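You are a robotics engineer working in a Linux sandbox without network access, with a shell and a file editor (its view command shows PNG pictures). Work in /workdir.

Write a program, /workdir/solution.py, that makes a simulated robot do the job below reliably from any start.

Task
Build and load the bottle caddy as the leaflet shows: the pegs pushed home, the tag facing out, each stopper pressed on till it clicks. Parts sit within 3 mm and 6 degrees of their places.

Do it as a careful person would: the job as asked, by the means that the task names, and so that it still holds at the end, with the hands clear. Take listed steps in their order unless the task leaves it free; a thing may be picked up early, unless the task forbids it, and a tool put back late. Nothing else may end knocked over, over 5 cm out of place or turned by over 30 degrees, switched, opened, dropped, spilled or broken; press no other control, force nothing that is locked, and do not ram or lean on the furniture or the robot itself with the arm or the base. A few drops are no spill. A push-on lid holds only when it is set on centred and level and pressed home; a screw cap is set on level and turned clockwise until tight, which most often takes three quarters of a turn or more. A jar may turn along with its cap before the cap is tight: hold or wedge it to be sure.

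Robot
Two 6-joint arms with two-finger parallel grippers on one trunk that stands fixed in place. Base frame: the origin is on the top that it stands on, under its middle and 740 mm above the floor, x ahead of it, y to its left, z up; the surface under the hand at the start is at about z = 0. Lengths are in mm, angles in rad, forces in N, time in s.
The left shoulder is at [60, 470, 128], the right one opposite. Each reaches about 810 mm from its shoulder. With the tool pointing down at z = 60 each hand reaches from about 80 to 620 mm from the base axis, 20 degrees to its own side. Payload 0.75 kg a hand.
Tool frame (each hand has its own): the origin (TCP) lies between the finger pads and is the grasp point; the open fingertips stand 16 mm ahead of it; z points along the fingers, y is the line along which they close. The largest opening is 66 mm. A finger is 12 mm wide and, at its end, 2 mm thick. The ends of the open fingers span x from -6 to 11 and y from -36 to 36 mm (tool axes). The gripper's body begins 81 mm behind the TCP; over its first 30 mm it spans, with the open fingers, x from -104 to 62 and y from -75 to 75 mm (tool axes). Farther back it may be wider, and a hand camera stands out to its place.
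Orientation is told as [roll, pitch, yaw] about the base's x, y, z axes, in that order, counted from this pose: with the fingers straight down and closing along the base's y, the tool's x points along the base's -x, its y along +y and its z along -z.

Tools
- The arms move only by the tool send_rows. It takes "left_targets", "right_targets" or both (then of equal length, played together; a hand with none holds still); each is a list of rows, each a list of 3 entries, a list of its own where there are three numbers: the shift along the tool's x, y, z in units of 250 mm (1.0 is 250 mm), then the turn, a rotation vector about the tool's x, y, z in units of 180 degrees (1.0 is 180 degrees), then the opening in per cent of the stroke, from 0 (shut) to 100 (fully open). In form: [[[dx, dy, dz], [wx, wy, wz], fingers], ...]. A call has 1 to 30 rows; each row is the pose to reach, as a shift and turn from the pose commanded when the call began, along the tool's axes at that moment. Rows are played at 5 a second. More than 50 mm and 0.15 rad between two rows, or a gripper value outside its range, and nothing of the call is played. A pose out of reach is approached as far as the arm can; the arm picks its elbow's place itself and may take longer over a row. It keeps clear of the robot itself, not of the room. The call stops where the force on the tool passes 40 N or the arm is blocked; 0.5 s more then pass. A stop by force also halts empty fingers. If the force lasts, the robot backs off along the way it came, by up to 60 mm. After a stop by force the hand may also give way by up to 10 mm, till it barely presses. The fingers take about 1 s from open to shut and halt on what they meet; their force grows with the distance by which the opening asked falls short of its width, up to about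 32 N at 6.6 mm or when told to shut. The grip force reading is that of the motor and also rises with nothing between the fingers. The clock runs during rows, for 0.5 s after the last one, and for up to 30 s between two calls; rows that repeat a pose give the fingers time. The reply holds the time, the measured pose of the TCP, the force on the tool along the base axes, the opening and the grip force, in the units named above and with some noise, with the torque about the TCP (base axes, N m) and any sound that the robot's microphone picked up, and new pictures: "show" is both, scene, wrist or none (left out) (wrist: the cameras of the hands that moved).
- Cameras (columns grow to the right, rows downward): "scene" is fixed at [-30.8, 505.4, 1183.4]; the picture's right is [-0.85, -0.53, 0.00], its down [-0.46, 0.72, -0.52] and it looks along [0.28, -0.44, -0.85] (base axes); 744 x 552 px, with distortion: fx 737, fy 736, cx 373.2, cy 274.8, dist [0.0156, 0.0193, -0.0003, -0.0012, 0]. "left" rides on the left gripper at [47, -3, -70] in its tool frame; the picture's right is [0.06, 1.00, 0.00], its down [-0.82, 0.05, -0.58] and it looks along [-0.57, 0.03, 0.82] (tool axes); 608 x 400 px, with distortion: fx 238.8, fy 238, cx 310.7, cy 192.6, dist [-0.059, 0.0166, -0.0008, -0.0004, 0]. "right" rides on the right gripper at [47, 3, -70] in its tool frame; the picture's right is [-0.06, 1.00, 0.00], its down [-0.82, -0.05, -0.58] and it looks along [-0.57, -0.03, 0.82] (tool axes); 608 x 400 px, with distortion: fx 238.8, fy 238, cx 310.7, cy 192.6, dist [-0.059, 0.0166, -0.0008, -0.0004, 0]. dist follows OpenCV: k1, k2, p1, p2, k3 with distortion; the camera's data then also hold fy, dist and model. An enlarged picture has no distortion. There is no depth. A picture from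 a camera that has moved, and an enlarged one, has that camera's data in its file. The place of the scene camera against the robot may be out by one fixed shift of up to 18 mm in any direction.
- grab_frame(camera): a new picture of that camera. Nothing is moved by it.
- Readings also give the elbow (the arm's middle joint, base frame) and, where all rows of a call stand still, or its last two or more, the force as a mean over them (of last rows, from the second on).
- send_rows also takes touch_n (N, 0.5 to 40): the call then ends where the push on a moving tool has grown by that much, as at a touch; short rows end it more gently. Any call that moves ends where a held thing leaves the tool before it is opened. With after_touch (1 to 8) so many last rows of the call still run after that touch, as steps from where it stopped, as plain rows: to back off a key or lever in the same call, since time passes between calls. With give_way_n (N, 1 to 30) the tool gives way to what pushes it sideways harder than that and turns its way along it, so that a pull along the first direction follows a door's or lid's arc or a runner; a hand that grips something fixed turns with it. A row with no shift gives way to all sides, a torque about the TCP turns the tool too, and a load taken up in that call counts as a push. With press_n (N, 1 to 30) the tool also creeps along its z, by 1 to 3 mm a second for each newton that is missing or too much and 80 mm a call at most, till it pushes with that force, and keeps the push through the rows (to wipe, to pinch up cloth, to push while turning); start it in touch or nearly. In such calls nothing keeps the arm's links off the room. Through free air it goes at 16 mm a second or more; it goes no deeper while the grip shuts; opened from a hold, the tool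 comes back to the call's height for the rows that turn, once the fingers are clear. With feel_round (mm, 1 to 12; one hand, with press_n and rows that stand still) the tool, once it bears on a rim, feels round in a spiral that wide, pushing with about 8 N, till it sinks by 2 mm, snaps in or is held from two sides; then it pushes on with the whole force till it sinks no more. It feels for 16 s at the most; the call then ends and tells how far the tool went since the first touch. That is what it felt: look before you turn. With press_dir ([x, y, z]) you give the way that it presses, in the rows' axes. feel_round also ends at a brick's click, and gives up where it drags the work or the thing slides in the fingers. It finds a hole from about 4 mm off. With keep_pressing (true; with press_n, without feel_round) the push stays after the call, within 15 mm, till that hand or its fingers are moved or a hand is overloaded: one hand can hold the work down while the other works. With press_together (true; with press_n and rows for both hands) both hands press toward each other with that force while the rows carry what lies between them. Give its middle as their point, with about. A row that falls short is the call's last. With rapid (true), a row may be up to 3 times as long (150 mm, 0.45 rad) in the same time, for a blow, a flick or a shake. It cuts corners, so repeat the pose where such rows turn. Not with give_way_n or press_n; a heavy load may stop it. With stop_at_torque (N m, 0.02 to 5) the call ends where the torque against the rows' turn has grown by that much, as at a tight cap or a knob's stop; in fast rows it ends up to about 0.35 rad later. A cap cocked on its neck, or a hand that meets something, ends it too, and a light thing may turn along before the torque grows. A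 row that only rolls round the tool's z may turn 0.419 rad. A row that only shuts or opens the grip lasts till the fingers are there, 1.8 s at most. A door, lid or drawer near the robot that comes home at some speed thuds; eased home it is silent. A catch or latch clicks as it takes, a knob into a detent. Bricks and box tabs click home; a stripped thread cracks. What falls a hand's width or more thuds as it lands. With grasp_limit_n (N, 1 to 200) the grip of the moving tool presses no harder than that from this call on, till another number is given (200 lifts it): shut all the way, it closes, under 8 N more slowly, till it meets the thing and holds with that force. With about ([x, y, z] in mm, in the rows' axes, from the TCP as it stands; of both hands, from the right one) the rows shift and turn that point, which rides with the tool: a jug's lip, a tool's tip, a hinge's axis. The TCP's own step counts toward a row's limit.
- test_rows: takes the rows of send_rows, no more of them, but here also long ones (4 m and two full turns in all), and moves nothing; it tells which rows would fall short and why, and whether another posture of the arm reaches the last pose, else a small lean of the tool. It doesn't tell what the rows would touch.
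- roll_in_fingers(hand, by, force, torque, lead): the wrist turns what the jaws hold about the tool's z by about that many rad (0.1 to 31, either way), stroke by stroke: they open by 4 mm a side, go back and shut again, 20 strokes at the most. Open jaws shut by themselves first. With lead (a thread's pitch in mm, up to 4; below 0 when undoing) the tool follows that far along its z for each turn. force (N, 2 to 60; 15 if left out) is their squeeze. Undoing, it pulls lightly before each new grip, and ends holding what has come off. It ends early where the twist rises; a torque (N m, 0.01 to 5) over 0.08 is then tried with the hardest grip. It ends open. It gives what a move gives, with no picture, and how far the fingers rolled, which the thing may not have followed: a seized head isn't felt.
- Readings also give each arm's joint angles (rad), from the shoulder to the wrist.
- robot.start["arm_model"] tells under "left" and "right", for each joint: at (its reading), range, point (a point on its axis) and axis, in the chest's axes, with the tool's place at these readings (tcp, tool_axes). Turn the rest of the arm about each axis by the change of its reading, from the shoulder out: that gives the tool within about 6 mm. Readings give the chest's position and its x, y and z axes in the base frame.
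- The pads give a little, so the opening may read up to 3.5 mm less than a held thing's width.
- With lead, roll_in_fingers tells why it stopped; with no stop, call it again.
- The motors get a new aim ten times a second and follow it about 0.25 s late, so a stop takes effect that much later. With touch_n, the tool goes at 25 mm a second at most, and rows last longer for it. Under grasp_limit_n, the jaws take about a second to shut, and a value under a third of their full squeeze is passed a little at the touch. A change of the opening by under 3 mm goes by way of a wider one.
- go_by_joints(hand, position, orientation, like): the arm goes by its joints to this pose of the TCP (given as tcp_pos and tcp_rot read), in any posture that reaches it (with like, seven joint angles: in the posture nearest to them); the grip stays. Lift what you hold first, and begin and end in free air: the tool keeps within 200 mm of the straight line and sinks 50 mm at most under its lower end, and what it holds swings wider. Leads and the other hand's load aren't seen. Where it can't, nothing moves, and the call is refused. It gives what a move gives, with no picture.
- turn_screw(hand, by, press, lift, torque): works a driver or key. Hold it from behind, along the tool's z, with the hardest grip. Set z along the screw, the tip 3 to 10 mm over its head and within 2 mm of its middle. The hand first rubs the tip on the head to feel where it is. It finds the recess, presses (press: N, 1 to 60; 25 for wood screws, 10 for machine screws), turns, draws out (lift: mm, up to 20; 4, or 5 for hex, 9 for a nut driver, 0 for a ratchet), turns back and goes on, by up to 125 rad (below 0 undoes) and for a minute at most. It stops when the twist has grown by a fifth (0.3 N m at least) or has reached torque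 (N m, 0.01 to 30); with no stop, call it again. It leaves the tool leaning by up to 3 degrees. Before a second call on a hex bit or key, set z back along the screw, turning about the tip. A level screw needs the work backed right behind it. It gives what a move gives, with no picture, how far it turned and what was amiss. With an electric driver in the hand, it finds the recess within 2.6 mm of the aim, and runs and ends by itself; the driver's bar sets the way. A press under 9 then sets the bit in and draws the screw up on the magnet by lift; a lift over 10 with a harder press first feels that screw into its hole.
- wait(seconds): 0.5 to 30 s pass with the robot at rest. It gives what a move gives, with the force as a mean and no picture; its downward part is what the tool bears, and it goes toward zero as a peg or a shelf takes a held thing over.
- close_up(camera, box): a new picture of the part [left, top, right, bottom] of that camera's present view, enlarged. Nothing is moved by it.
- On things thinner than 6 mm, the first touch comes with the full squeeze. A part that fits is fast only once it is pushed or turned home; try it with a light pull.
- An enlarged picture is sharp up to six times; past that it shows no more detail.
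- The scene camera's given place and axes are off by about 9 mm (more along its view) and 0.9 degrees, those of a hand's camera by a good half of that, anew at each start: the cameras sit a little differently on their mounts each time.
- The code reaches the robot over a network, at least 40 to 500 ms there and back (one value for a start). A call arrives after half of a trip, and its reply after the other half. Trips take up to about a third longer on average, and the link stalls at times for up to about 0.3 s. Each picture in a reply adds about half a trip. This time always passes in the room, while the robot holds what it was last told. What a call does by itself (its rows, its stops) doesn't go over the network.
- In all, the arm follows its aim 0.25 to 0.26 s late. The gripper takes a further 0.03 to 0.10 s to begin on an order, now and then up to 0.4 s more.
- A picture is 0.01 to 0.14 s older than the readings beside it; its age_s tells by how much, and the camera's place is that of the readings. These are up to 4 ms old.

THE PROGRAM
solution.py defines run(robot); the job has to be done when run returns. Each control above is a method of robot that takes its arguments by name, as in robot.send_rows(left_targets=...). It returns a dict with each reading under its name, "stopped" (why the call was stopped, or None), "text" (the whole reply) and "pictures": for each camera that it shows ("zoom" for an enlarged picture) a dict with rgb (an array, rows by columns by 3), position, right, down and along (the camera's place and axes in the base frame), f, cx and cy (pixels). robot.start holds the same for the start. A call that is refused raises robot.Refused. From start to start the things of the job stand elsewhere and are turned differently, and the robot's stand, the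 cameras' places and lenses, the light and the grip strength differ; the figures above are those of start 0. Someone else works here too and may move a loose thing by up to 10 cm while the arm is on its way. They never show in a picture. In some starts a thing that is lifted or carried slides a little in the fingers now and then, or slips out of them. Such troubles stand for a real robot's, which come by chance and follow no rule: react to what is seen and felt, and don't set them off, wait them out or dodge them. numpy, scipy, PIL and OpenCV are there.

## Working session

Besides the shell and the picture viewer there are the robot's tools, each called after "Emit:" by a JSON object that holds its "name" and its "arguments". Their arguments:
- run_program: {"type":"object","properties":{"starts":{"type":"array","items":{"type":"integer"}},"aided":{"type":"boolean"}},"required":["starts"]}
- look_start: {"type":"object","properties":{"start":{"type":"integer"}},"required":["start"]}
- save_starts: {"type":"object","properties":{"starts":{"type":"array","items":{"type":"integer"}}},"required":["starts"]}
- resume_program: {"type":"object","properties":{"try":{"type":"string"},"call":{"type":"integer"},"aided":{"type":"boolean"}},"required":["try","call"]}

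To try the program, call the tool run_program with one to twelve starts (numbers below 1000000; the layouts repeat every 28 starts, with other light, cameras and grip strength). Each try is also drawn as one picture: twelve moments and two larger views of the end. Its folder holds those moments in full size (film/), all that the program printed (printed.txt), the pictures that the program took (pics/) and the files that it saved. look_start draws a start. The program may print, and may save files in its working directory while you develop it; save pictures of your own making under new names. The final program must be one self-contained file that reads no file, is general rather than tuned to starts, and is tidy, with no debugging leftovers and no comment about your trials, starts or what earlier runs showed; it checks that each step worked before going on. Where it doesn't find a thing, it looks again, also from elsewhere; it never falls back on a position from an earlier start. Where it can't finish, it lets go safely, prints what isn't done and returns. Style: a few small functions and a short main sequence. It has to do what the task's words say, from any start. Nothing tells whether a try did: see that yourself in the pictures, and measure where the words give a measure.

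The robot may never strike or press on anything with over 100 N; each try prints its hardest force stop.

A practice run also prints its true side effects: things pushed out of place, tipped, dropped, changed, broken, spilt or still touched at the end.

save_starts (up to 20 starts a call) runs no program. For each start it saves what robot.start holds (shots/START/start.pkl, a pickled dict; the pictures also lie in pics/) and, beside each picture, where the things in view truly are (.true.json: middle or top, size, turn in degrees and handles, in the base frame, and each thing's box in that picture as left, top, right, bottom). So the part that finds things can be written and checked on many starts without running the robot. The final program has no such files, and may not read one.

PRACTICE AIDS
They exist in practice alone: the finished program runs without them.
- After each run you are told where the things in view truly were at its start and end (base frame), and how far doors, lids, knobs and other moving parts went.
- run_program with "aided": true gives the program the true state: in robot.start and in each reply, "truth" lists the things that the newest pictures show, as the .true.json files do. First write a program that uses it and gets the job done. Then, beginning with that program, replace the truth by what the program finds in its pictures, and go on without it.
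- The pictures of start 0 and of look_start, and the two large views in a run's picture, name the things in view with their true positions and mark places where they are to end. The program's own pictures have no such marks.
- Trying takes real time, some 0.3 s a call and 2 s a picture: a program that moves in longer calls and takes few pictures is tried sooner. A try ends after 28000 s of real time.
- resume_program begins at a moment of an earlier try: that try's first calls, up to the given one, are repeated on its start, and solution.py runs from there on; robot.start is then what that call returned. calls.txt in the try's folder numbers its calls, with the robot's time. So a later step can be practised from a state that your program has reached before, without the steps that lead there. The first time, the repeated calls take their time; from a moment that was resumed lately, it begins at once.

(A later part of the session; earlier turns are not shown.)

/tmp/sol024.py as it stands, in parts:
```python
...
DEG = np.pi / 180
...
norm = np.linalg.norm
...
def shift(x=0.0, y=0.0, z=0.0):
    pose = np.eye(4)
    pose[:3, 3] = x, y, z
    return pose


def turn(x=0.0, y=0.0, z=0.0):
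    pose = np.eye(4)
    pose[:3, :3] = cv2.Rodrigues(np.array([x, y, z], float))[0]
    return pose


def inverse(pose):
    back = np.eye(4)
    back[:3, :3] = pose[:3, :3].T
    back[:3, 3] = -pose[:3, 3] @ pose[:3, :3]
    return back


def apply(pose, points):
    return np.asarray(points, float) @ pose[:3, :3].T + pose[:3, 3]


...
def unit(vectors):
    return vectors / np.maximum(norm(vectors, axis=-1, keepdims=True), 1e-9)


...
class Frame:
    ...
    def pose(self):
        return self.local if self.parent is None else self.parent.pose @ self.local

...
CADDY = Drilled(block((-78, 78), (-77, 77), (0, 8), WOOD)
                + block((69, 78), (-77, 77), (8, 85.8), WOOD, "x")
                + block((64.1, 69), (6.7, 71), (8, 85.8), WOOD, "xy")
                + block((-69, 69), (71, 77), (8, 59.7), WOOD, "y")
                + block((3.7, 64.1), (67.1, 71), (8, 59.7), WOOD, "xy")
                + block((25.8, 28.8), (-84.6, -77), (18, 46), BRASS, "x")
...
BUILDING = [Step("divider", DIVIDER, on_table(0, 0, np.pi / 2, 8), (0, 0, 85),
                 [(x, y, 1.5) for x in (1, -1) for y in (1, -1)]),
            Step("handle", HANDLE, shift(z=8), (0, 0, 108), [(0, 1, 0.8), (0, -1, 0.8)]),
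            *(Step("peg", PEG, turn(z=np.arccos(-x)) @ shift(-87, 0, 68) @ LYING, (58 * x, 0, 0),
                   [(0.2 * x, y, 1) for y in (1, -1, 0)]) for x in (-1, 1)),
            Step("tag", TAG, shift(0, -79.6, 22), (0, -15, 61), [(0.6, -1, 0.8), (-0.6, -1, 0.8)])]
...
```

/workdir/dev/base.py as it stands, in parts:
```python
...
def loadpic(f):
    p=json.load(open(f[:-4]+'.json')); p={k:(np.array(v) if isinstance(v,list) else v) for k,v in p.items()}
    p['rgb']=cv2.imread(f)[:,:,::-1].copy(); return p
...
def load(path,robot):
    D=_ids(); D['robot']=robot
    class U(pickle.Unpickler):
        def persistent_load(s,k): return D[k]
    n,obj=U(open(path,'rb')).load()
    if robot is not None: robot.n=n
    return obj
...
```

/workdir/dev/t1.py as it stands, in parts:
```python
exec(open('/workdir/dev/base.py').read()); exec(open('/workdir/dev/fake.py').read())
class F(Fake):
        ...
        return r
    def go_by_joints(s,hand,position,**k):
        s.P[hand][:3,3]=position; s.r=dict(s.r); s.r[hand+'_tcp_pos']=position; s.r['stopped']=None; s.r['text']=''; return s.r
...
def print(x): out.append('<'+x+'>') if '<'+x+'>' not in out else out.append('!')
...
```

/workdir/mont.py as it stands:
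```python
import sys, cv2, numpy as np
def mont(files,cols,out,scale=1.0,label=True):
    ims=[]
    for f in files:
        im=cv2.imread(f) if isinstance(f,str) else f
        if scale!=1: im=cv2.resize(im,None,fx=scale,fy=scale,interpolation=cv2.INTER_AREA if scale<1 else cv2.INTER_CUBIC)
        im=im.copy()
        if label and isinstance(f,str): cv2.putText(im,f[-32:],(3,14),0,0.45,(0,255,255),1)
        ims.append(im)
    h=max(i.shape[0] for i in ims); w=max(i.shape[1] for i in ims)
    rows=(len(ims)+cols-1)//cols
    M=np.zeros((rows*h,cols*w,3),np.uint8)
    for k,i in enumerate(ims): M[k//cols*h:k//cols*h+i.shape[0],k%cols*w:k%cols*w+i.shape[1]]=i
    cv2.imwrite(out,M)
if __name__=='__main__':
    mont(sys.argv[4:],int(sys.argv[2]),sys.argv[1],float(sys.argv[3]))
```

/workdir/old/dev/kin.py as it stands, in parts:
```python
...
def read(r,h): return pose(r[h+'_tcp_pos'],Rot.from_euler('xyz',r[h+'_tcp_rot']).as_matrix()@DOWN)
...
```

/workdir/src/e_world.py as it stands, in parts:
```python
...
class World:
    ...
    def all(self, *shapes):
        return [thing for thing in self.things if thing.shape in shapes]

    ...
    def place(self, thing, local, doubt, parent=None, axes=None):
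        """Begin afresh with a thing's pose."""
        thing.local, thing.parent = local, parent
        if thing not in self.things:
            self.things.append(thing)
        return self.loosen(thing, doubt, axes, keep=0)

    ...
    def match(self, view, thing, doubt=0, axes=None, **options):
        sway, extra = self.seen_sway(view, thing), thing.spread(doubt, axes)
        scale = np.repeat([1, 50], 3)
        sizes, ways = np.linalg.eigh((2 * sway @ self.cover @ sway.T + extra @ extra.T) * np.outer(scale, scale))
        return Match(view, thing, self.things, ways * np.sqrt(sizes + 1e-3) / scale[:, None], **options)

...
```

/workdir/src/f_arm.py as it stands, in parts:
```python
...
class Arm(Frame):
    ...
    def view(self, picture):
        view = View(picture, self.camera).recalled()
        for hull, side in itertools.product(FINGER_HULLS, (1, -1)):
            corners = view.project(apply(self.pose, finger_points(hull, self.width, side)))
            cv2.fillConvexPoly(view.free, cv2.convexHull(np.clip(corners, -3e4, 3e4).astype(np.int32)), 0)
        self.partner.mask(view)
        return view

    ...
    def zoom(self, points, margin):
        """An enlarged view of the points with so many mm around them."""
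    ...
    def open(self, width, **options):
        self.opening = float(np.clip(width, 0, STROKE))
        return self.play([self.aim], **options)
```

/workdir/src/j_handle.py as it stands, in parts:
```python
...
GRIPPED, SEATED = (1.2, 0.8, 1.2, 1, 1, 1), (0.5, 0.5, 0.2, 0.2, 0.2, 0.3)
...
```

Emit:
{"name": "run_program", "arguments": {"starts": [147,163,165,164,162,166,170,171,172,173,174,176], "aided": true}}

```text
start 147: the program ran to its end; ended at 986 s after 592 calls; force stops 0; side effects: none; picture: runs/025_start147/film.png
truly, at the start (base frame, mm): bottle caddy middle [272.0, -18.0, 43.0], turned -116.0 degrees; cross divider middle [328.0, 276.0, 41.0], turned 2.0 degrees; handle board middle [383.0, 278.0, 92.0], turned -88.0 degrees; chalk tag middle [279.0, 274.0, 39.0], turned -88.0 degrees; locking peg middle [187.0, 466.0, 9.0], turned -148.0 degrees; locking peg middle [423.0, 100.0, 9.0], turned 32.0 degrees; small brown bottle middle [209.0, -188.0, 89.0], turned 3.0 degrees; small brown bottle middle [388.0, -196.0, 89.0], turned 52.0 degrees; small green bottle middle [462.0, -287.0, 89.0], turned 105.0 degrees; small green bottle middle [302.0, -479.0, 89.0], turned -97.0 degrees; yellow stopper middle [422.0, -47.0, 14.0], turned 50.0 degrees; yellow stopper middle [361.0, -291.0, 14.0], turned 57.0 degrees; white stopper middle [399.0, -422.0, 14.0], turned -20.0 degrees; white stopper middle [84.0, -192.0, 14.0], turned -2.0 degrees; stopper block middle [338.0, -365.0, 8.0], turned -90.0 degrees; slotted board stand middle [333.0, 276.0, 15.0], turned -88.0 degrees
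truly, at the end (base frame, mm): bottle caddy middle [254.0, 6.0, 43.0], turned -142.0 degrees; cross divider middle [256.0, 3.0, 41.0], turned 38.0 degrees; handle board middle [256.0, 2.0, 92.0], turned -142.0 degrees; chalk tag middle [207.0, 66.0, 53.0], turned -142.0 degrees; locking peg middle [198.0, -43.0, 68.0], turned 38.0 degrees; locking peg middle [315.0, 48.0, 68.0], turned -143.0 degrees; small brown bottle middle [252.0, -46.0, 97.0], turned 16.0 degrees; small brown bottle middle [259.0, 52.0, 97.0], turned 62.0 degrees; small green bottle middle [306.0, -4.0, 97.0], turned 121.0 degrees; small green bottle middle [207.0, 10.0, 97.0], turned -25.0 degrees; yellow stopper middle [252.0, -46.0, 191.0], turned 37.0 degrees; yellow stopper middle [259.0, 52.0, 191.0], turned 180.0 degrees; white stopper middle [306.0, -4.0, 191.0], turned 136.0 degrees; white stopper middle [207.0, 10.0, 191.0], turned 91.0 degrees; stopper block middle [338.0, -365.0, 8.0], turned -90.0 degrees; slotted board stand middle [332.0, 276.0, 15.0], turned -88.0 degrees

start 163: the program ran to its end; ended at 1267 s after 629 calls; force stops 0; side effects: none; picture: runs/025_start163/film.png
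truly, at the start (base frame, mm): bottle caddy middle [221.0, -48.0, 43.0], turned -138.0 degrees; cross divider middle [439.0, 264.0, 41.0], turned 12.0 degrees; handle board middle [493.0, 275.0, 92.0], turned -78.0 degrees; chalk tag middle [391.0, 253.0, 39.0], turned -78.0 degrees; locking peg middle [430.0, 47.0, 9.0], turned -174.0 degrees; locking peg middle [352.0, 470.0, 9.0], turned 159.0 degrees; small brown bottle middle [420.0, -179.0, 89.0], turned -40.0 degrees; small brown bottle middle [124.0, -309.0, 89.0], turned -104.0 degrees; small green bottle middle [427.0, -35.0, 89.0], turned -116.0 degrees; small green bottle middle [468.0, -279.0, 89.0], turned 116.0 degrees; yellow stopper middle [243.0, -272.0, 14.0], turned -91.0 degrees; yellow stopper middle [298.0, -436.0, 14.0], turned 155.0 degrees; white stopper middle [355.0, -304.0, 14.0], turned -159.0 degrees; leaflet middle [642.0, 40.0, 133.0], turned -90.0 degrees; slotted board stand middle [444.0, 265.0, 15.0], turned -78.0 degrees; stopper block middle [338.0, -365.0, 8.0], turned -90.0 degrees
truly, at the end (base frame, mm): bottle caddy middle [229.0, -45.0, 43.0], turned -141.0 degrees; cross divider middle [232.0, -48.0, 41.0], turned 39.0 degrees; handle board middle [232.0, -48.0, 92.0], turned -141.0 degrees; chalk tag middle [181.0, 15.0, 53.0], turned -141.0 degrees; locking peg middle [174.0, -95.0, 68.0], turned 39.0 degrees; locking peg middle [289.0, -1.0, 68.0], turned -141.0 degrees; small brown bottle middle [234.0, 3.0, 97.0], turned -10.0 degrees; small brown bottle middle [230.0, -96.0, 97.0], turned -97.0 degrees; small green bottle middle [182.0, -42.0, 97.0], turned -110.0 degrees; small green bottle middle [282.0, -54.0, 97.0], turned 170.0 degrees; yellow stopper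 middle [234.0, 3.0, 191.0], turned -143.0 degrees; yellow stopper middle [230.0, -96.0, 191.0], turned 98.0 degrees; white stopper middle [282.0, -54.0, 191.0], turned -27.0 degrees; white stopper middle [182.0, -42.0, 191.0], turned -110.0 degrees; stopper block middle [338.0, -365.0, 8.0], turned -90.0 degrees; slotted board stand middle [444.0, 264.0, 15.0], turned -78.0 degrees
peg: the peg was not where it had been

start 165: the program ran to its end; ended at 1353 s after 692 calls; force stops 0; side effects: none; picture: runs/025_start165/film.png
truly, at the start (base frame, mm): bottle caddy middle [365.0, 48.0, 43.0], turned 115.0 degrees; cross divider middle [425.0, 281.0, 41.0], turned 28.0 degrees; handle board middle [473.0, 307.0, 92.0], turned -62.0 degrees; chalk tag middle [381.0, 257.0, 39.0], turned -62.0 degrees; locking peg middle [223.0, 161.0, 9.0], turned 67.0 degrees; locking peg middle [223.0, 226.0, 9.0], turned -153.0 degrees; small brown bottle middle [161.0, 74.0, 89.0], turned 96.0 degrees; small brown bottle middle [383.0, -274.0, 89.0], turned 100.0 degrees; small green bottle middle [323.0, -154.0, 89.0], turned -3.0 degrees; small green bottle middle [501.0, -453.0, 89.0], turned -112.0 degrees; yellow stopper middle [257.0, -218.0, 14.0], turned 104.0 degrees; yellow stopper middle [202.0, -429.0, 14.0], turned 30.0 degrees; white stopper middle [194.0, -251.0, 14.0], turned 108.0 degrees; white stopper middle [408.0, -161.0, 14.0], turned 15.0 degrees; stopper block middle [338.0, -365.0, 8.0], turned -90.0 degrees; slotted board stand middle [429.0, 283.0, 15.0], turned -62.0 degrees
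truly, at the end (base frame, mm): bottle caddy middle [375.0, 49.0, 43.0], turned 117.0 degrees; cross divider middle [372.0, 47.0, 41.0], turned 117.0 degrees; handle board middle [371.0, 47.0, 92.0], turned -63.0 degrees; chalk tag middle [444.0, 84.0, 53.0], turned 117.0 degrees; locking peg middle [339.0, 114.0, 68.0], turned -63.0 degrees; locking peg middle [406.0, -19.0, 68.0], turned 118.0 degrees; small brown bottle middle [420.0, 32.0, 97.0], turned 140.0 degrees; small brown bottle middle [325.0, 62.0, 97.0], turned 178.0 degrees; small green bottle middle [390.0, 94.0, 97.0], turned -13.0 degrees; small green bottle middle [355.0, 0.0, 97.0], turned -47.0 degrees; yellow stopper middle [420.0, 32.0, 191.0], turned 47.0 degrees; yellow stopper middle [325.0, 62.0, 191.0], turned -81.0 degrees; white stopper middle [355.0, 0.0, 191.0], turned -164.0 degrees; white stopper middle [390.0, 94.0, 191.0], turned -40.0 degrees; stopper block middle [338.0, -365.0, 8.0], turned -90.0 degrees; slotted board stand middle [428.0, 283.0, 15.0], turned -62.0 degrees
stopper: the white stopper isn't seen in its place

start 164: the program ran to its end; ended at 1055 s after 673 calls; force stops 0; side effects: none; picture: runs/025_start164/film.png
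truly, at the start (base frame, mm): bottle caddy middle [189.0, 80.0, 43.0], turned -150.0 degrees; cross divider middle [334.0, 301.0, 41.0], turned 0.0 degrees; handle board middle [389.0, 300.0, 92.0], turned -90.0 degrees; chalk tag middle [285.0, 301.0, 39.0], turned -90.0 degrees; locking peg middle [485.0, 340.0, 9.0], turned 2.0 degrees; locking peg middle [388.0, 60.0, 9.0], turned 13.0 degrees; small brown bottle middle [366.0, -57.0, 89.0], turned -115.0 degrees; small brown bottle middle [277.0, -472.0, 89.0], turned -161.0 degrees; small green bottle middle [464.0, 56.0, 89.0], turned 66.0 degrees; small green bottle middle [60.0, -260.0, 89.0], turned 173.0 degrees; yellow stopper middle [251.0, -160.0, 14.0], turned -19.0 degrees; yellow stopper middle [276.0, -95.0, 14.0], turned 155.0 degrees; white stopper middle [474.0, -397.0, 14.0], turned -31.0 degrees; white stopper middle [189.0, -162.0, 14.0], turned 29.0 degrees; stopper block middle [338.0, -365.0, 8.0], turned -90.0 degrees; leaflet middle [624.0, 22.0, 133.0], turned -89.0 degrees
truly, at the end (base frame, mm): bottle caddy middle [177.0, 69.0, 43.0], turned -137.0 degrees; cross divider middle [179.0, 66.0, 41.0], turned 44.0 degrees; handle board middle [179.0, 65.0, 92.0], turned 43.0 degrees; chalk tag middle [123.0, 124.0, 53.0], turned -137.0 degrees; locking peg middle [234.0, 116.0, 68.0], turned -138.0 degrees; locking peg middle [125.0, 15.0, 68.0], turned 44.0 degrees; small brown bottle middle [179.0, 115.0, 97.0], turned -117.0 degrees; small brown bottle middle [180.0, 17.0, 97.0], turned -88.0 degrees; small green bottle middle [130.0, 69.0, 97.0], turned 54.0 degrees; small green bottle middle [229.0, 63.0, 97.0], turned 145.0 degrees; yellow stopper middle [180.0, 17.0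, 191.0], turned 88.0 degrees; yellow stopper middle [179.0, 115.0, 191.0], turned 140.0 degrees; white stopper middle [229.0, 63.0, 191.0], turned 115.0 degrees; white stopper middle [130.0, 69.0, 191.0], turned -49.0 degrees; stopper block middle [338.0, -365.0, 8.0], turned -90.0 degrees; slotted board stand middle [335.0, 302.0, 15.0], turned -90.0 degrees
peg: the peg was not where it had been
bottle: the brown bottle doesn't sit right

start 162: the program ran to its end; ended at 974 s after 609 calls; force stops 0; side effects: none; picture: runs/025_start162/film.png
truly, at the start (base frame, mm): bottle caddy middle [231.0, 30.0, 43.0], turned -78.0 degrees; cross divider middle [246.0, 236.0, 41.0], turned -3.0 degrees; handle board middle [301.0, 233.0, 92.0], turned -93.0 degrees; chalk tag middle [197.0, 238.0, 39.0], turned -93.0 degrees; locking peg middle [198.0, 422.0, 9.0], turned -153.0 degrees; small brown bottle middle [370.0, -179.0, 89.0], turned 142.0 degrees; small brown bottle middle [167.0, -170.0, 89.0], turned -101.0 degrees; small green bottle middle [387.0, 127.0, 89.0], turned 15.0 degrees; small green bottle middle [486.0, -459.0, 89.0], turned -176.0 degrees; yellow stopper middle [447.0, -124.0, 14.0], turned -151.0 degrees; yellow stopper middle [364.0, -299.0, 14.0], turned -150.0 degrees; white stopper middle [505.0, -269.0, 14.0], turned 62.0 degrees; white stopper middle [251.0, -159.0, 14.0], turned 86.0 degrees; stopper block middle [338.0, -365.0, 8.0], turned -90.0 degrees; slotted board stand middle [251.0, 235.0, 15.0], turned -93.0 degrees; leaflet middle [649.0, -15.0, 133.0], turned -90.0 degrees
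truly, at the end (base frame, mm): bottle caddy middle [231.0, 28.0, 43.0], turned -77.0 degrees; cross divider middle [235.0, 30.0, 41.0], turned -77.0 degrees; handle board middle [235.0, 30.0, 92.0], turned -77.0 degrees; chalk tag middle [157.0, 12.0, 53.0], turned -77.0 degrees; locking peg middle [218.0, 102.0, 68.0], turned -78.0 degrees; locking peg middle [251.0, -43.0, 68.0], turned 104.0 degrees; small brown bottle middle [191.0, 56.0, 97.0], turned -165.0 degrees; small brown bottle middle [277.0, 7.0, 97.0], turned -113.0 degrees; small green bottle middle [263.0, 69.0, 97.0], turned 21.0 degrees; small green bottle middle [206.0, -12.0, 97.0], turned -124.0 degrees; yellow stopper middle [277.0, 7.0, 191.0], turned -145.0 degrees; yellow stopper middle [191.0, 56.0, 191.0], turned 2.0 degrees; white stopper middle [206.0, -12.0, 191.0], turned 165.0 degrees; white stopper middle [263.0, 69.0, 191.0], turned 177.0 degrees; stopper block middle [338.0, -365.0, 8.0], turned -90.0 degrees; slotted board stand middle [247.0, 236.0, 15.0], turned -93.0 degrees

start 166: the program ran to its end; ended at 1068 s after 660 calls; force stops 0; side effects: none; picture: runs/025_start166/film.png
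truly, at the start (base frame, mm): bottle caddy middle [295.0, 59.0, 43.0], turned -75.0 degrees; cross divider middle [394.0, 258.0, 41.0], turned 5.0 degrees; handle board middle [449.0, 263.0, 92.0], turned -85.0 degrees; chalk tag middle [345.0, 254.0, 39.0], turned -85.0 degrees; locking peg middle [247.0, 430.0, 9.0], turned -16.0 degrees; locking peg middle [132.0, 252.0, 9.0], turned -39.0 degrees; small brown bottle middle [125.0, -45.0, 89.0], turned -15.0 degrees; small brown bottle middle [454.0, -117.0, 89.0], turned 68.0 degrees; small green bottle middle [195.0, -459.0, 89.0], turned -33.0 degrees; small green bottle middle [447.0, -271.0, 89.0], turned -16.0 degrees; yellow stopper middle [489.0, -345.0, 14.0], turned 82.0 degrees; yellow stopper middle [159.0, -198.0, 14.0], turned -80.0 degrees; white stopper middle [107.0, -153.0, 14.0], turned -122.0 degrees; white stopper middle [371.0, -231.0, 14.0], turned 170.0 degrees; stopper block middle [338.0, -365.0, 8.0], turned -90.0 degrees; slotted board stand middle [399.0, 259.0, 15.0], turned -85.0 degrees
truly, at the end (base frame, mm): bottle caddy middle [297.0, 59.0, 43.0], turned -74.0 degrees; cross divider middle [300.0, 60.0, 41.0], turned 106.0 degrees; handle board middle [301.0, 60.0, 92.0], turned -74.0 degrees; chalk tag middle [224.0, 39.0, 53.0], turned -74.0 degrees; locking peg middle [321.0, -12.0, 68.0], turned 106.0 degrees; locking peg middle [280.0, 132.0, 68.0], turned -74.0 degrees; small brown bottle middle [257.0, 81.0, 97.0], turned 36.0 degrees; small brown bottle middle [345.0, 39.0, 97.0], turned 87.0 degrees; small green bottle middle [275.0, 19.0, 97.0], turned 82.0 degrees; small green bottle middle [326.0, 101.0, 97.0], turned 70.0 degrees; yellow stopper middle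 [257.0, 81.0, 191.0], turned -146.0 degrees; yellow stopper middle [345.0, 39.0, 191.0], turned -21.0 degrees; white stopper middle [326.0, 101.0, 191.0], turned 175.0 degrees; white stopper middle [275.0, 19.0, 191.0], turned 120.0 degrees; stopper block middle [338.0, -365.0, 8.0], turned -90.0 degrees; slotted board stand middle [394.0, 259.0, 15.0], turned -84.0 degrees
stopper: the white stopper was not where it had been

start 170: the program ran to its end; ended at 1162 s after 623 calls; force stops 0; side effects: none; picture: runs/025_start170/film.png
truly, at the start (base frame, mm): bottle caddy middle [187.0, 56.0, 43.0], turned -97.0 degrees; cross divider middle [260.0, 268.0, 41.0], turned -6.0 degrees; handle board middle [315.0, 262.0, 92.0], turned -96.0 degrees; chalk tag middle [211.0, 273.0, 39.0], turned -96.0 degrees; locking peg middle [37.0, 228.0, 9.0], turned 47.0 degrees; locking peg middle [64.0, 320.0, 9.0], turned -3.0 degrees; small brown bottle middle [315.0, -100.0, 89.0], turned -175.0 degrees; small brown bottle middle [67.0, -119.0, 89.0], turned -85.0 degrees; small green bottle middle [268.0, -242.0, 89.0], turned -67.0 degrees; small green bottle middle [351.0, -454.0, 89.0], turned 108.0 degrees; yellow stopper middle [525.0, -261.0, 14.0], turned -39.0 degrees; yellow stopper middle [231.0, -431.0, 14.0], turned -148.0 degrees; white stopper middle [196.0, -98.0, 14.0], turned -43.0 degrees; white stopper middle [417.0, -263.0, 14.0], turned 1.0 degrees; leaflet middle [484.0, 5.0, 133.0], turned -89.0 degrees; stopper block middle [238.0, -365.0, 8.0], turned -90.0 degrees
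truly, at the end (base frame, mm): bottle caddy middle [186.0, 62.0, 43.0], turned -97.0 degrees; cross divider middle [190.0, 62.0, 41.0], turned -97.0 degrees; handle board middle [190.0, 62.0, 92.0], turned -98.0 degrees; chalk tag middle [110.0, 72.0, 53.0], turned -97.0 degrees; locking peg middle [199.0, 136.0, 68.0], turned -98.0 degrees; locking peg middle [181.0, -12.0, 68.0], turned 82.0 degrees; small brown bottle middle [223.0, 25.0, 97.0], turned -167.0 degrees; small brown bottle middle [158.0, 98.0, 97.0], turned -65.0 degrees; small green bottle middle [231.0, 91.0, 97.0], turned -45.0 degrees; small green bottle middle [148.0, 36.0, 97.0], turned -169.0 degrees; yellow stopper middle [158.0, 98.0, 191.0], turned -42.0 degrees; yellow stopper middle [223.0, 25.0, 191.0], turned 125.0 degrees; white stopper middle [231.0, 91.0, 191.0], turned -50.0 degrees; white stopper middle [148.0, 36.0, 191.0], turned -10.0 degrees; stopper block middle [238.0, -365.0, 8.0], turned -90.0 degrees; slotted board stand middle [262.0, 268.0, 15.0], turned -96.0 degrees

start 171: the program ran to its end; ended at 1031 s after 579 calls; force stops 0; side effects: none; picture: runs/025_start171/film.png
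truly, at the start (base frame, mm): bottle caddy middle [233.0, 11.0, 43.0], turned -108.0 degrees; cross divider middle [404.0, 231.0, 41.0], turned 6.0 degrees; handle board middle [459.0, 237.0, 92.0], turned -84.0 degrees; chalk tag middle [355.0, 226.0, 39.0], turned -84.0 degrees; locking peg middle [438.0, 457.0, 9.0], turned 172.0 degrees; locking peg middle [254.0, 338.0, 9.0], turned -176.0 degrees; small brown bottle middle [74.0, -91.0, 89.0], turned -29.0 degrees; small brown bottle middle [220.0, -470.0, 89.0], turned 108.0 degrees; small green bottle middle [569.0, -347.0, 89.0], turned 46.0 degrees; small green bottle middle [417.0, -42.0, 89.0], turned 101.0 degrees; yellow stopper middle [370.0, -121.0, 14.0], turned 96.0 degrees; yellow stopper middle [88.0, -254.0, 14.0], turned -13.0 degrees; white stopper middle [384.0, -461.0, 14.0], turned -62.0 degrees; white stopper middle [226.0, -172.0, 14.0], turned -57.0 degrees; slotted board stand middle [409.0, 232.0, 15.0], turned -84.0 degrees; leaflet middle [620.0, 74.0, 133.0], turned -88.0 degrees
truly, at the end (base frame, mm): bottle caddy middle [239.0, 9.0, 43.0], turned -108.0 degrees; cross divider middle [242.0, 8.0, 41.0], turned 72.0 degrees; handle board middle [243.0, 7.0, 92.0], turned -108.0 degrees; chalk tag middle [167.0, 33.0, 53.0], turned -108.0 degrees; locking peg middle [220.0, -63.0, 68.0], turned 71.0 degrees; locking peg middle [265.0, 78.0, 68.0], turned -108.0 degrees; small brown bottle middle [217.0, 50.0, 97.0], turned 45.0 degrees; small brown bottle middle [267.0, -36.0, 97.0], turned -169.0 degrees; small green bottle middle [288.0, 28.0, 97.0], turned 100.0 degrees; small green bottle middle [198.0, -12.0, 97.0], turned 60.0 degrees; yellow stopper middle [217.0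, 50.0, 191.0], turned 37.0 degrees; yellow stopper middle [267.0, -36.0, 191.0], turned 91.0 degrees; white stopper middle [288.0, 28.0, 191.0], turned -77.0 degrees; white stopper middle [198.0, -12.0, 191.0], turned -152.0 degrees; stopper block middle [338.0, -365.0, 8.0], turned -90.0 degrees; dial thermometer middle [338.0, 775.0, 43.0], turned -90.0 degrees
bottle: the brown bottle doesn't sit right

start 172: the program ran to its end; ended at 1010 s after 630 calls; force stops 0; side effects: none; picture: runs/025_start172/film.png
truly, at the start (base frame, mm): bottle caddy middle [274.0, 64.0, 43.0], turned 121.0 degrees; cross divider middle [312.0, 261.0, 41.0], turned 1.0 degrees; handle board middle [367.0, 263.0, 92.0], turned -89.0 degrees; chalk tag middle [262.0, 260.0, 39.0], turned -89.0 degrees; locking peg middle [441.0, 237.0, 9.0], turned 0.0 degrees; locking peg middle [456.0, 70.0, 9.0], turned 149.0 degrees; small brown bottle middle [486.0, -149.0, 89.0], turned 11.0 degrees; small brown bottle middle [385.0, -132.0, 89.0], turned 149.0 degrees; small green bottle middle [252.0, -163.0, 89.0], turned 163.0 degrees; small green bottle middle [146.0, -274.0, 89.0], turned -152.0 degrees; yellow stopper middle [331.0, -277.0, 14.0], turned -107.0 degrees; yellow stopper middle [249.0, -293.0, 14.0], turned -168.0 degrees; white stopper middle [481.0, -390.0, 14.0], turned -121.0 degrees; white stopper middle [393.0, -276.0, 14.0], turned 125.0 degrees; stopper block middle [338.0, -365.0, 8.0], turned -90.0 degrees; slotted board stand middle [317.0, 262.0, 15.0], turned -89.0 degrees
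truly, at the end (base frame, mm): bottle caddy middle [262.0, 73.0, 43.0], turned 129.0 degrees; cross divider middle [259.0, 71.0, 41.0], turned 129.0 degrees; handle board middle [259.0, 71.0, 92.0], turned -52.0 degrees; chalk tag middle [322.0, 121.0, 53.0], turned 129.0 degrees; locking peg middle [306.0, 13.0, 68.0], turned 129.0 degrees; locking peg middle [212.0, 128.0, 68.0], turned -51.0 degrees; small brown bottle middle [210.0, 74.0, 97.0], turned 47.0 degrees; small brown bottle middle [309.0, 65.0, 97.0], turned 83.0 degrees; small green bottle middle [267.0, 119.0, 97.0], turned 155.0 degrees; small green bottle middle [250.0, 23.0, 97.0], turned -144.0 degrees; yellow stopper middle [309.0, 65.0, 191.0], turned 21.0 degrees; yellow stopper middle [210.0, 74.0, 191.0], turned -48.0 degrees; white stopper middle [267.0, 119.0, 191.0], turned -100.0 degrees; white stopper middle [250.0, 23.0, 191.0], turned -99.0 degrees; stopper block middle [338.0, -365.0, 8.0], turned -90.0 degrees; slotted board stand middle [315.0, 262.0, 15.0], turned -89.0 degrees
divider: the divider has slipped out

start 173: the program ran to its end; ended at 981 s after 625 calls; force stops 0; side effects: none; picture: runs/025_start173/film.png
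truly, at the start (base frame, mm): bottle caddy middle [202.0, 15.0, 43.0], turned -97.0 degrees; cross divider middle [250.0, 333.0, 41.0], turned -2.0 degrees; handle board middle [305.0, 332.0, 92.0], turned -92.0 degrees; locking peg middle [282.0, 184.0, 9.0], turned -47.0 degrees; locking peg middle [369.0, 178.0, 9.0], turned 75.0 degrees; small brown bottle middle [210.0, -197.0, 89.0], turned -36.0 degrees; small brown bottle middle [437.0, -84.0, 89.0], turned 133.0 degrees; small green bottle middle [340.0, -127.0, 89.0], turned 118.0 degrees; small green bottle middle [501.0, -199.0, 89.0], turned 177.0 degrees; yellow stopper middle [300.0, -251.0, 14.0], turned -39.0 degrees; white stopper middle [306.0, -433.0, 14.0], turned -116.0 degrees; white stopper middle [405.0, -403.0, 14.0], turned 23.0 degrees; stopper block middle [288.0, -315.0, 8.0], turned -90.0 degrees; leaflet middle [592.0, 90.0, 133.0], turned -90.0 degrees; slotted board stand middle [255.0, 333.0, 15.0], turned -92.0 degrees
truly, at the end (base frame, mm): bottle caddy middle [206.0, 37.0, 43.0], turned -108.0 degrees; cross divider middle [209.0, 36.0, 41.0], turned 72.0 degrees; handle board middle [210.0, 35.0, 92.0], turned -108.0 degrees; chalk tag middle [134.0, 60.0, 53.0], turned -108.0 degrees; locking peg middle [186.0, -35.0, 68.0], turned 72.0 degrees; locking peg middle [233.0, 106.0, 68.0], turned -109.0 degrees; small brown bottle middle [186.0, 79.0, 97.0], turned -17.0 degrees; small brown bottle middle [232.0, -7.0, 97.0], turned -174.0 degrees; small green bottle middle [252.0, 57.0, 97.0], turned 110.0 degrees; small green bottle middle [165.0, 15.0, 97.0], turned -146.0 degrees; yellow stopper middle [186.0, 79.0, 191.0], turned -101.0 degrees; yellow stopper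 middle [232.0, -7.0, 191.0], turned -147.0 degrees; white stopper middle [165.0, 15.0, 191.0], turned -175.0 degrees; white stopper middle [252.0, 57.0, 191.0], turned 158.0 degrees; slotted board stand middle [253.0, 333.0, 15.0], turned -92.0 degrees; stopper block middle [288.0, -315.0, 8.0], turned -90.0 degrees

start 174: the program ran to its end; ended at 1285 s after 710 calls; force stops 0; side effects: none; picture: runs/025_start174/film.png
truly, at the start (base frame, mm): bottle caddy middle [384.0, 53.0, 43.0], turned 81.0 degrees; cross divider middle [333.0, 267.0, 41.0], turned 3.0 degrees; handle board middle [388.0, 270.0, 92.0], turned -87.0 degrees; chalk tag middle [284.0, 264.0, 39.0], turned -87.0 degrees; locking peg middle [311.0, 461.0, 9.0], turned -170.0 degrees; locking peg middle [498.0, 242.0, 9.0], turned 175.0 degrees; small brown bottle middle [151.0, -56.0, 89.0], turned -10.0 degrees; small brown bottle middle [316.0, -259.0, 89.0], turned 48.0 degrees; small green bottle middle [381.0, -129.0, 89.0], turned -95.0 degrees; small green bottle middle [476.0, -119.0, 89.0], turned -89.0 degrees; yellow stopper middle [158.0, -226.0, 14.0], turned -5.0 degrees; yellow stopper middle [401.0, -199.0, 14.0], turned 179.0 degrees; white stopper middle [146.0, -343.0, 14.0], turned 148.0 degrees; white stopper middle [307.0, -172.0, 14.0], turned 46.0 degrees; slotted board stand middle [338.0, 267.0, 15.0], turned -87.0 degrees; stopper block middle [338.0, -365.0, 8.0], turned -90.0 degrees
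truly, at the end (base frame, mm): bottle caddy middle [372.0, 66.0, 43.0], turned 77.0 degrees; cross divider middle [368.0, 67.0, 41.0], turned 77.0 degrees; handle board middle [368.0, 67.0, 92.0], turned -103.0 degrees; chalk tag middle [445.0, 50.0, 53.0], turned 78.0 degrees; locking peg middle [351.0, -6.0, 68.0], turned 78.0 degrees; locking peg middle [385.0, 139.0, 68.0], turned -103.0 degrees; small brown bottle middle [339.0, 107.0, 97.0], turned 36.0 degrees; small brown bottle middle [396.0, 25.0, 97.0], turned 106.0 degrees; small green bottle middle [411.0, 90.0, 97.0], turned -47.0 degrees; small green bottle middle [324.0, 43.0, 97.0], turned -44.0 degrees; yellow stopper middle [396.0, 25.0, 191.0], turned 78.0 degrees; yellow stopper middle [339.0, 107.0, 191.0], turned 150.0 degrees; white stopper middle [324.0, 43.0, 191.0], turned -79.0 degrees; white stopper middle [411.0, 90.0, 191.0], turned 44.0 degrees; stopper block middle [338.0, -365.0, 8.0], turned -90.0 degrees; slotted board stand middle [337.0, 268.0, 15.0], turned -87.0 degrees
divider: the divider has slipped out

start 176: the program ran to its end; ended at 1183 s after 675 calls; force stops 0; side effects: none; picture: runs/025_start176/film.png
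truly, at the start (base frame, mm): bottle caddy middle [367.0, 66.0, 43.0], turned -129.0 degrees; cross divider middle [368.0, 305.0, 41.0], turned -20.0 degrees; handle board middle [419.0, 286.0, 92.0], turned -110.0 degrees; chalk tag middle [321.0, 322.0, 39.0], turned -110.0 degrees; locking peg middle [537.0, 286.0, 9.0], turned 44.0 degrees; small brown bottle middle [276.0, -178.0, 89.0], turned 100.0 degrees; small brown bottle middle [221.0, -287.0, 89.0], turned -58.0 degrees; small green bottle middle [122.0, 68.0, 89.0], turned -129.0 degrees; small green bottle middle [425.0, -144.0, 89.0], turned -87.0 degrees; yellow stopper middle [534.0, -311.0, 14.0], turned -52.0 degrees; yellow stopper middle [434.0, -240.0, 14.0], turned 9.0 degrees; white stopper middle [383.0, -290.0, 14.0], turned 68.0 degrees; white stopper middle [77.0, -170.0, 14.0], turned 83.0 degrees; slotted board stand middle [372.0, 304.0, 15.0], turned -110.0 degrees; stopper block middle [363.0, -363.0, 8.0], turned -88.0 degrees; leaflet middle [624.0, 22.0, 133.0], turned -95.0 degrees
truly, at the end (base frame, mm): bottle caddy middle [377.0, 64.0, 43.0], turned -130.0 degrees; cross divider middle [380.0, 62.0, 41.0], turned 50.0 degrees; handle board middle [381.0, 62.0, 92.0], turned -130.0 degrees; chalk tag middle [318.0, 112.0, 53.0], turned -130.0 degrees; locking peg middle [332.0, 4.0, 68.0], turned 49.0 degrees; locking peg middle [427.0, 119.0, 68.0], turned -129.0 degrees; small brown bottle middle [373.0, 110.0, 97.0], turned 169.0 degrees; small brown bottle middle [386.0, 12.0, 97.0], turned -88.0 degrees; small green bottle middle [429.0, 64.0, 97.0], turned -118.0 degrees; small green bottle middle [331.0, 59.0, 97.0], turned -47.0 degrees; yellow stopper middle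 [386.0, 12.0, 191.0], turned 55.0 degrees; yellow stopper middle [373.0, 110.0, 191.0], turned 84.0 degrees; white stopper middle [331.0, 59.0, 191.0], turned 171.0 degrees; white stopper middle [429.0, 64.0, 191.0], turned 117.0 degrees; stopper block middle [363.0, -363.0, 8.0], turned -88.0 degrees; slotted board stand middle [371.0, 304.0, 15.0], turned -110.0 degrees
bottle: the brown bottle doesn't sit right
```

```bash
cd /workdir; cp solution.py /tmp/sol025.py; for d in runs/025*; do echo "$d $(grep 'RESULT peg' $d/log.txt | sed -E 's/RESULT peg \[ *([^ ]+ +){5}([^ ]+) *\] \[\] (TRUE .* tilt ([0-9.]+) yaw [^ ]+ z (.*))?/\2>\4 \5;/' | tr '\n' ' ')"; done; grep -h "RESULT" runs/025*/log.txt | grep -v peg | grep -o "TRUE [a-z ]* tilt [0-9.]*" | sort | uniq -c; grep -B12 -A3 "TROUBLE bottle" runs/025*/log.txt | grep -v " caddy " | cut -c15-150
```

```text
runs/025_start147 0.4>5 [56.0, 78.0]; -2.3>6 [56.0, 79.0]; 0.7>15 [55.0, 80.0]; -0.2>15 [55.0, 80.0]; 
runs/025_start162 0.3>4 [57.0, 78.0]; -0.1>16 [54.0, 80.0]; 11.9>15 [55.0, 80.0]; -0.>15 [55.0, 80.0]; 
runs/025_start163 -0.6>4 [57.0, 78.0]; -0.7>4 [57.0, 78.0]; 4.4>15 [55.0, 80.0]; -5.7>15 [55.0, 80.0]; 1.5>15 [55.0, 80.0]; 
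runs/025_start164 -1.>6 [56.0, 79.0]; -2.8>4 [57.0, 78.0]; -1.1>15 [55.0, 80.0]; -0.2>4 [57.0, 78.0]; 
runs/025_start165 -7.5>16 [55.0, 80.0]; 0.7>4 [57.0, 78.0]; -0.4>16 [55.0, 80.0]; 4.9>15 [55.0, 80.0]; -0.2>15 [55.0, 80.0]; -0.1>16 [55.0, 80.0]; 
runs/025_start166 0.7>5 [56.0, 78.0]; -0.5>4 [57.0, 78.0]; 2.2>7 [57.0, 79.0]; -5.2>16 [55.0, 80.0]; 
runs/025_start170 0.2>5 [56.0, 78.0]; 0.5>4 [57.0, 78.0]; 12.3>16 [55.0, 80.0]; 0.2>16 [55.0, 80.0]; 
runs/025_start171 -0.1>4 [57.0, 78.0]; 0.>16 [55.0, 80.0]; 9.8>9 [56.0, 79.0]; 0.3>16 [55.0, 80.0]; 
runs/025_start172 0.8>5 [57.0, 78.0]; 0.4>5 [56.0, 78.0]; -10.7>14 [55.0, 80.0]; 3.9>17 [55.0, 80.0]; 
runs/025_start173 -0.2>5 [56.0, 78.0]; 0.6>5 [56.0, 78.0]; 0.4>15 [55.0, 80.0]; -7.7>15 [55.0, 80.0]; 
runs/025_start174 -3.7>5 [56.0, 78.0]; -0.1>4 [57.0, 78.0]; 0.>15 [55.0, 80.0]; -0.9>6 [57.0, 79.0]; 
runs/025_start176 -0.3>4 [57.0, 78.0]; -0.8>9 [55.0, 79.0]; 0.9>10 [56.0, 79.0]; 3.9>15 [55.0, 80.0]; 
     12 TRUE board tilt 0
     51 TRUE bottle tilt 0
     12 TRUE ivider tilt 0
      4 TRUE lk tag tilt 0
      2 TRUE lk tag tilt 1
      4 TRUE lk tag tilt 2
      2 TRUE lk tag tilt 3
     48 TRUE topper tilt 0
164/log.txt-o131 c492 bottle 0.68 0.68 0.61 /181 s0.6 [-2.5 0.6 -0.7 0.4 0.8 -0. ]  rel [-0.3 1.1 31.9 0.7 -0.6 0.1]
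164/log.txt-settle 0.9 in 0
164/log.txt-o132 c494 bottle 0.66 0.74 0.77 /79 s1.3 [ 5.2 -6.7 0.7 -3.5 -2.9 -0.3]  rel [ 0.4 -0.7 7.2 0. -0.2 -0.1]
164/log.txt-settle 1.5 in 6
164/log.txt-c502 F [-3. -5. -4.] rel [ 0.8 -1.2 2.9 -0.2 0. -0.8]
164/log.txt-o133 c503 bottle 0.59 /91 s0.7 [ 0.2 0.4 -0.1 -0.1 0.2 0. ] NOT SEEN at [ 1.4 -0.7]
164/log.txt-o134 c505 bottle 0.68 0.66 /117 s1.5 [ 0.8 -0.4 0.2 -0.3 0.3 0. ]  at [ 1.4 -1.6]
164/log.txt-RESULT brown bottle [ 1.6 1.4 0. -0.1 0.2 -0.6] [] TRUE bottle tilt 0 yaw -89.0 z [8.0, 186.0]
164/log.txt:TROUBLE bottle: the brown bottle doesn't sit right
164/log.txt-TAKE left brown bottle [178. 16. 97.] c507
164/log.txt-o135 c511 bottle 0.87 /62 s3.1 [ 1.1 -0.1 2.5 0.2 0. -0. ]  at [ 1.2 -1.9]

171/log.txt-o80 c308 bottle 0.71 0.69 0.72 /190 s0.4 [-2.6 0.5 -1.1 -0.3 1.3 0.2]  rel [-0.2 -0.3 34.4 -0.1 -0.1 0.3]
171/log.txt-settle 0.5 in 2
171/log.txt-o81 c312 bottle 0.62 0.67 0.66 /154 s1.5 [-7. 2.4 -1.6 0.5 2.9 0.5]  rel [-1.1 -2.6 6.4 -1.1 0.6 -0.7]
171/log.txt-settle 0.4 in 4
171/log.txt-c318 F [ 3. -8. -0.] rel [-0.5 0.5 2.8 0.2 -0.2 0. ]
171/log.txt-o82 c319 bottle 0.60 /130 s1.2 [ 1.6 0.9 0.7 -0.1 0. 0. ] NOT SEEN at [-0.3 0.3]
171/log.txt-o83 c321 bottle 0.72 0.70 /162 s1.3 [ 1.3 1.4 0.5 0.1 0.1 -0. ]  at [-0.2 2.2]
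171/log.txt-RESULT brown bottle [1. 2. 0. 0.1 0.1 0.2] [] TRUE bottle tilt 0 yaw 46.0 z [8.0, 186.0]
171/log.txt:TROUBLE bottle: the brown bottle doesn't sit right
171/log.txt-TAKE left brown bottle [217. 49. 97.] c323
171/log.txt-o84 c328 bottle 0.81 /59 s3.4 [ 1.5 -1.1 -1.9 -0.3 -0.6 0. ]  at [1.3 2. ]

176/log.txt-c304 F [1. 1. 2.] rel [ 1.7 -4.6 -4.2 -0.8 -0.5 -0.1]
176/log.txt-o78 c305 bottle 0.72 /105 s1.2 [-1.6 0.1 0.4 -0.3 0. 0. ]  at [-2.9 1.9]
176/log.txt-c306 F [-1. 2. 2.] 
176/log.txt-settle 0.6 in 3
176/log.txt-c312 F [ 2. -4. 3.] rel [-1. -0.5 0.1 -0.2 0.3 -1.2]
176/log.txt-o79 c313 bottle 0.67 /99 s1.0 [-0.2 0.9 0.4 -0.2 0. 0. ]  at [-0.8 1. ]
176/log.txt-o80 c318 bottle 0.78 0.78 /96 s0.6 [ 0.1 2. -0.5 0.2 -0.4 -0. ]  at [-1.3 2. ]
176/log.txt-RESULT brown bottle [-0.1 2.4 0. 0.1 -0.2 -0.9] [] TRUE bottle tilt 0 yaw 167.0 z [8.0, 186.0]
176/log.txt:TROUBLE bottle: the brown bottle doesn't sit right
176/log.txt-TAKE left brown bottle [377. 110. 97.] c320
176/log.txt-o81 c324 bottle 0.62 /183 s2.9 [ 1.5 -1.6 0.6 -0.3 -0.2 0. ]  at [0.6 1.5]
```

```bash
cd /workdir
cat > dev/p1.py <<'E'
exec(open('/workdir/dev/base.py').read())
for d in sorted(glob.glob('runs/%s_*'%sys.argv[1])):
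    L=open(d+'/log.txt').read()
    for k in (3,4):
        seg=L[:L.index('== %d '%k)]; m=re.findall(r'o(\d+) c(\d+) peg[^\n]*\nRESULT peg .* tilt (\d+)',seg)[-1]
        arms,parts=load(f'{d}/step{k}.ck',None); w=arms[0].world; c,=w.all(CADDY); peg=parts[k-1]; seat=BUILDING[k-1].seat
        best=None
        for f in sorted(glob.glob(d+'/pics/*zoom.png')):
            p=json.load(open(f[:-4]+'.json'))
            for a in arms:
                e=norm((a.read@a.mount)[:3,3]-p['position'])
                if e<1: best=a,f
        a,f=best; v=a.view(loadpic(f)); z=(inverse(seat)@peg.local)[2,3]; out=[]
        for roll in (-15,-8,0,8,15):
            w.place(peg,seat@shift(z=z)@shift(-0.7,0,9)@turn(y=-3.5*DEG)@shift(z=-9)@turn(z=roll*DEG) if 0 else seat@shift(0.7,0,z+9)@turn(y=-3.5*DEG)@shift(z=-9)@turn(z=roll*DEG),SEATED,c)
            M=w.match(v,peg,(0.5,0.5,3,1,1,1),peg.pose); out.append('%.2f'%M.share)
        print(d[-3:],k,'true',m[2].rjust(2),*out,M.count,unit(apply(inverse(c.pose),v.pose[:3,3])-seat[:3,3])*(np.sign(seat[0,3]),1,1))
E
python3 dev/p1.py 025
```

```text
147 3 true  5 0.66 0.87 1.00 0.98 0.81 36 [-0.35 -0.81  0.48]
147 4 true 15 1.00 1.00 1.00 0.83 0.82 11 [-0.64 -0.48  0.59]
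162 3 true  4 0.53 0.82 0.89 0.87 0.78 60 [-0.21 -0.73  0.65]
162 4 true 15 0.82 0.82 0.64 0.42 0.36 11 [-0.66  0.08  0.75]
163 3 true  4 0.79 0.75 0.71 0.69 0.67 111 [0.01 0.83 0.56]
163 4 true 15 0.89 0.62 0.89 0.79 0.71 89 [ 0.01 -0.14  0.99]
164 3 true  6 0.74 0.75 0.82 0.78 0.67 104 [0.17 0.78 0.61]
164 4 true  4 1.00 1.00 1.00 0.92 0.80 10 [-0.66 -0.06  0.75]
165 3 true 16 0.98 0.94 0.78 0.60 0.46 54 [-0.3   0.69  0.66]
165 4 true 16 0.74 0.81 0.85 0.84 0.75 109 [0.11 0.73 0.68]
166 3 true  5 0.64 0.65 0.68 0.75 0.77 118 [ 0.01 -0.79  0.61]
166 4 true 16 0.86 0.85 0.67 0.60 0.26 54 [-0.21 -0.2   0.96]
170 3 true  5 0.76 0.82 0.82 0.82 0.79 66 [-0.16 -0.67  0.72]
170 4 true 16 0.14 0.78 0.74 0.80 0.86 14 [-0.61  0.05  0.79]
171 3 true  4 0.88 0.92 0.90 0.80 0.61 64 [-0.14 -0.45  0.88]
171 4 true 16 0.56 0.82 0.74 0.92 0.77 13 [-0.57  0.07  0.82]
172 3 true  5 0.35 0.86 0.88 0.93 0.75 109 [-0.04 -0.94  0.33]
172 4 true 17 0.41 0.56 0.49 0.72 0.90 40 [-0.4   0.48  0.78]
173 3 true  5 0.84 0.86 0.87 0.91 0.67 85 [-0.13 -0.65  0.75]
173 4 true 15 1.00 0.67 0.57 0.40 0.40 15 [-0.58  0.04  0.81]
174 3 true  5 0.81 0.86 0.85 0.58 0.61 87 [0.23 0.84 0.5 ]
174 4 true  6 0.57 1.00 0.95 0.55 0.62 21 [-0.62  0.52  0.59]
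176 3 true  4 0.54 0.85 1.00 0.78 0.61 33 [-0.52  0.63  0.58]
176 4 true 15 0.46 0.50 0.71 1.00 0.92 12 [-0.64 -0.09  0.77]
```

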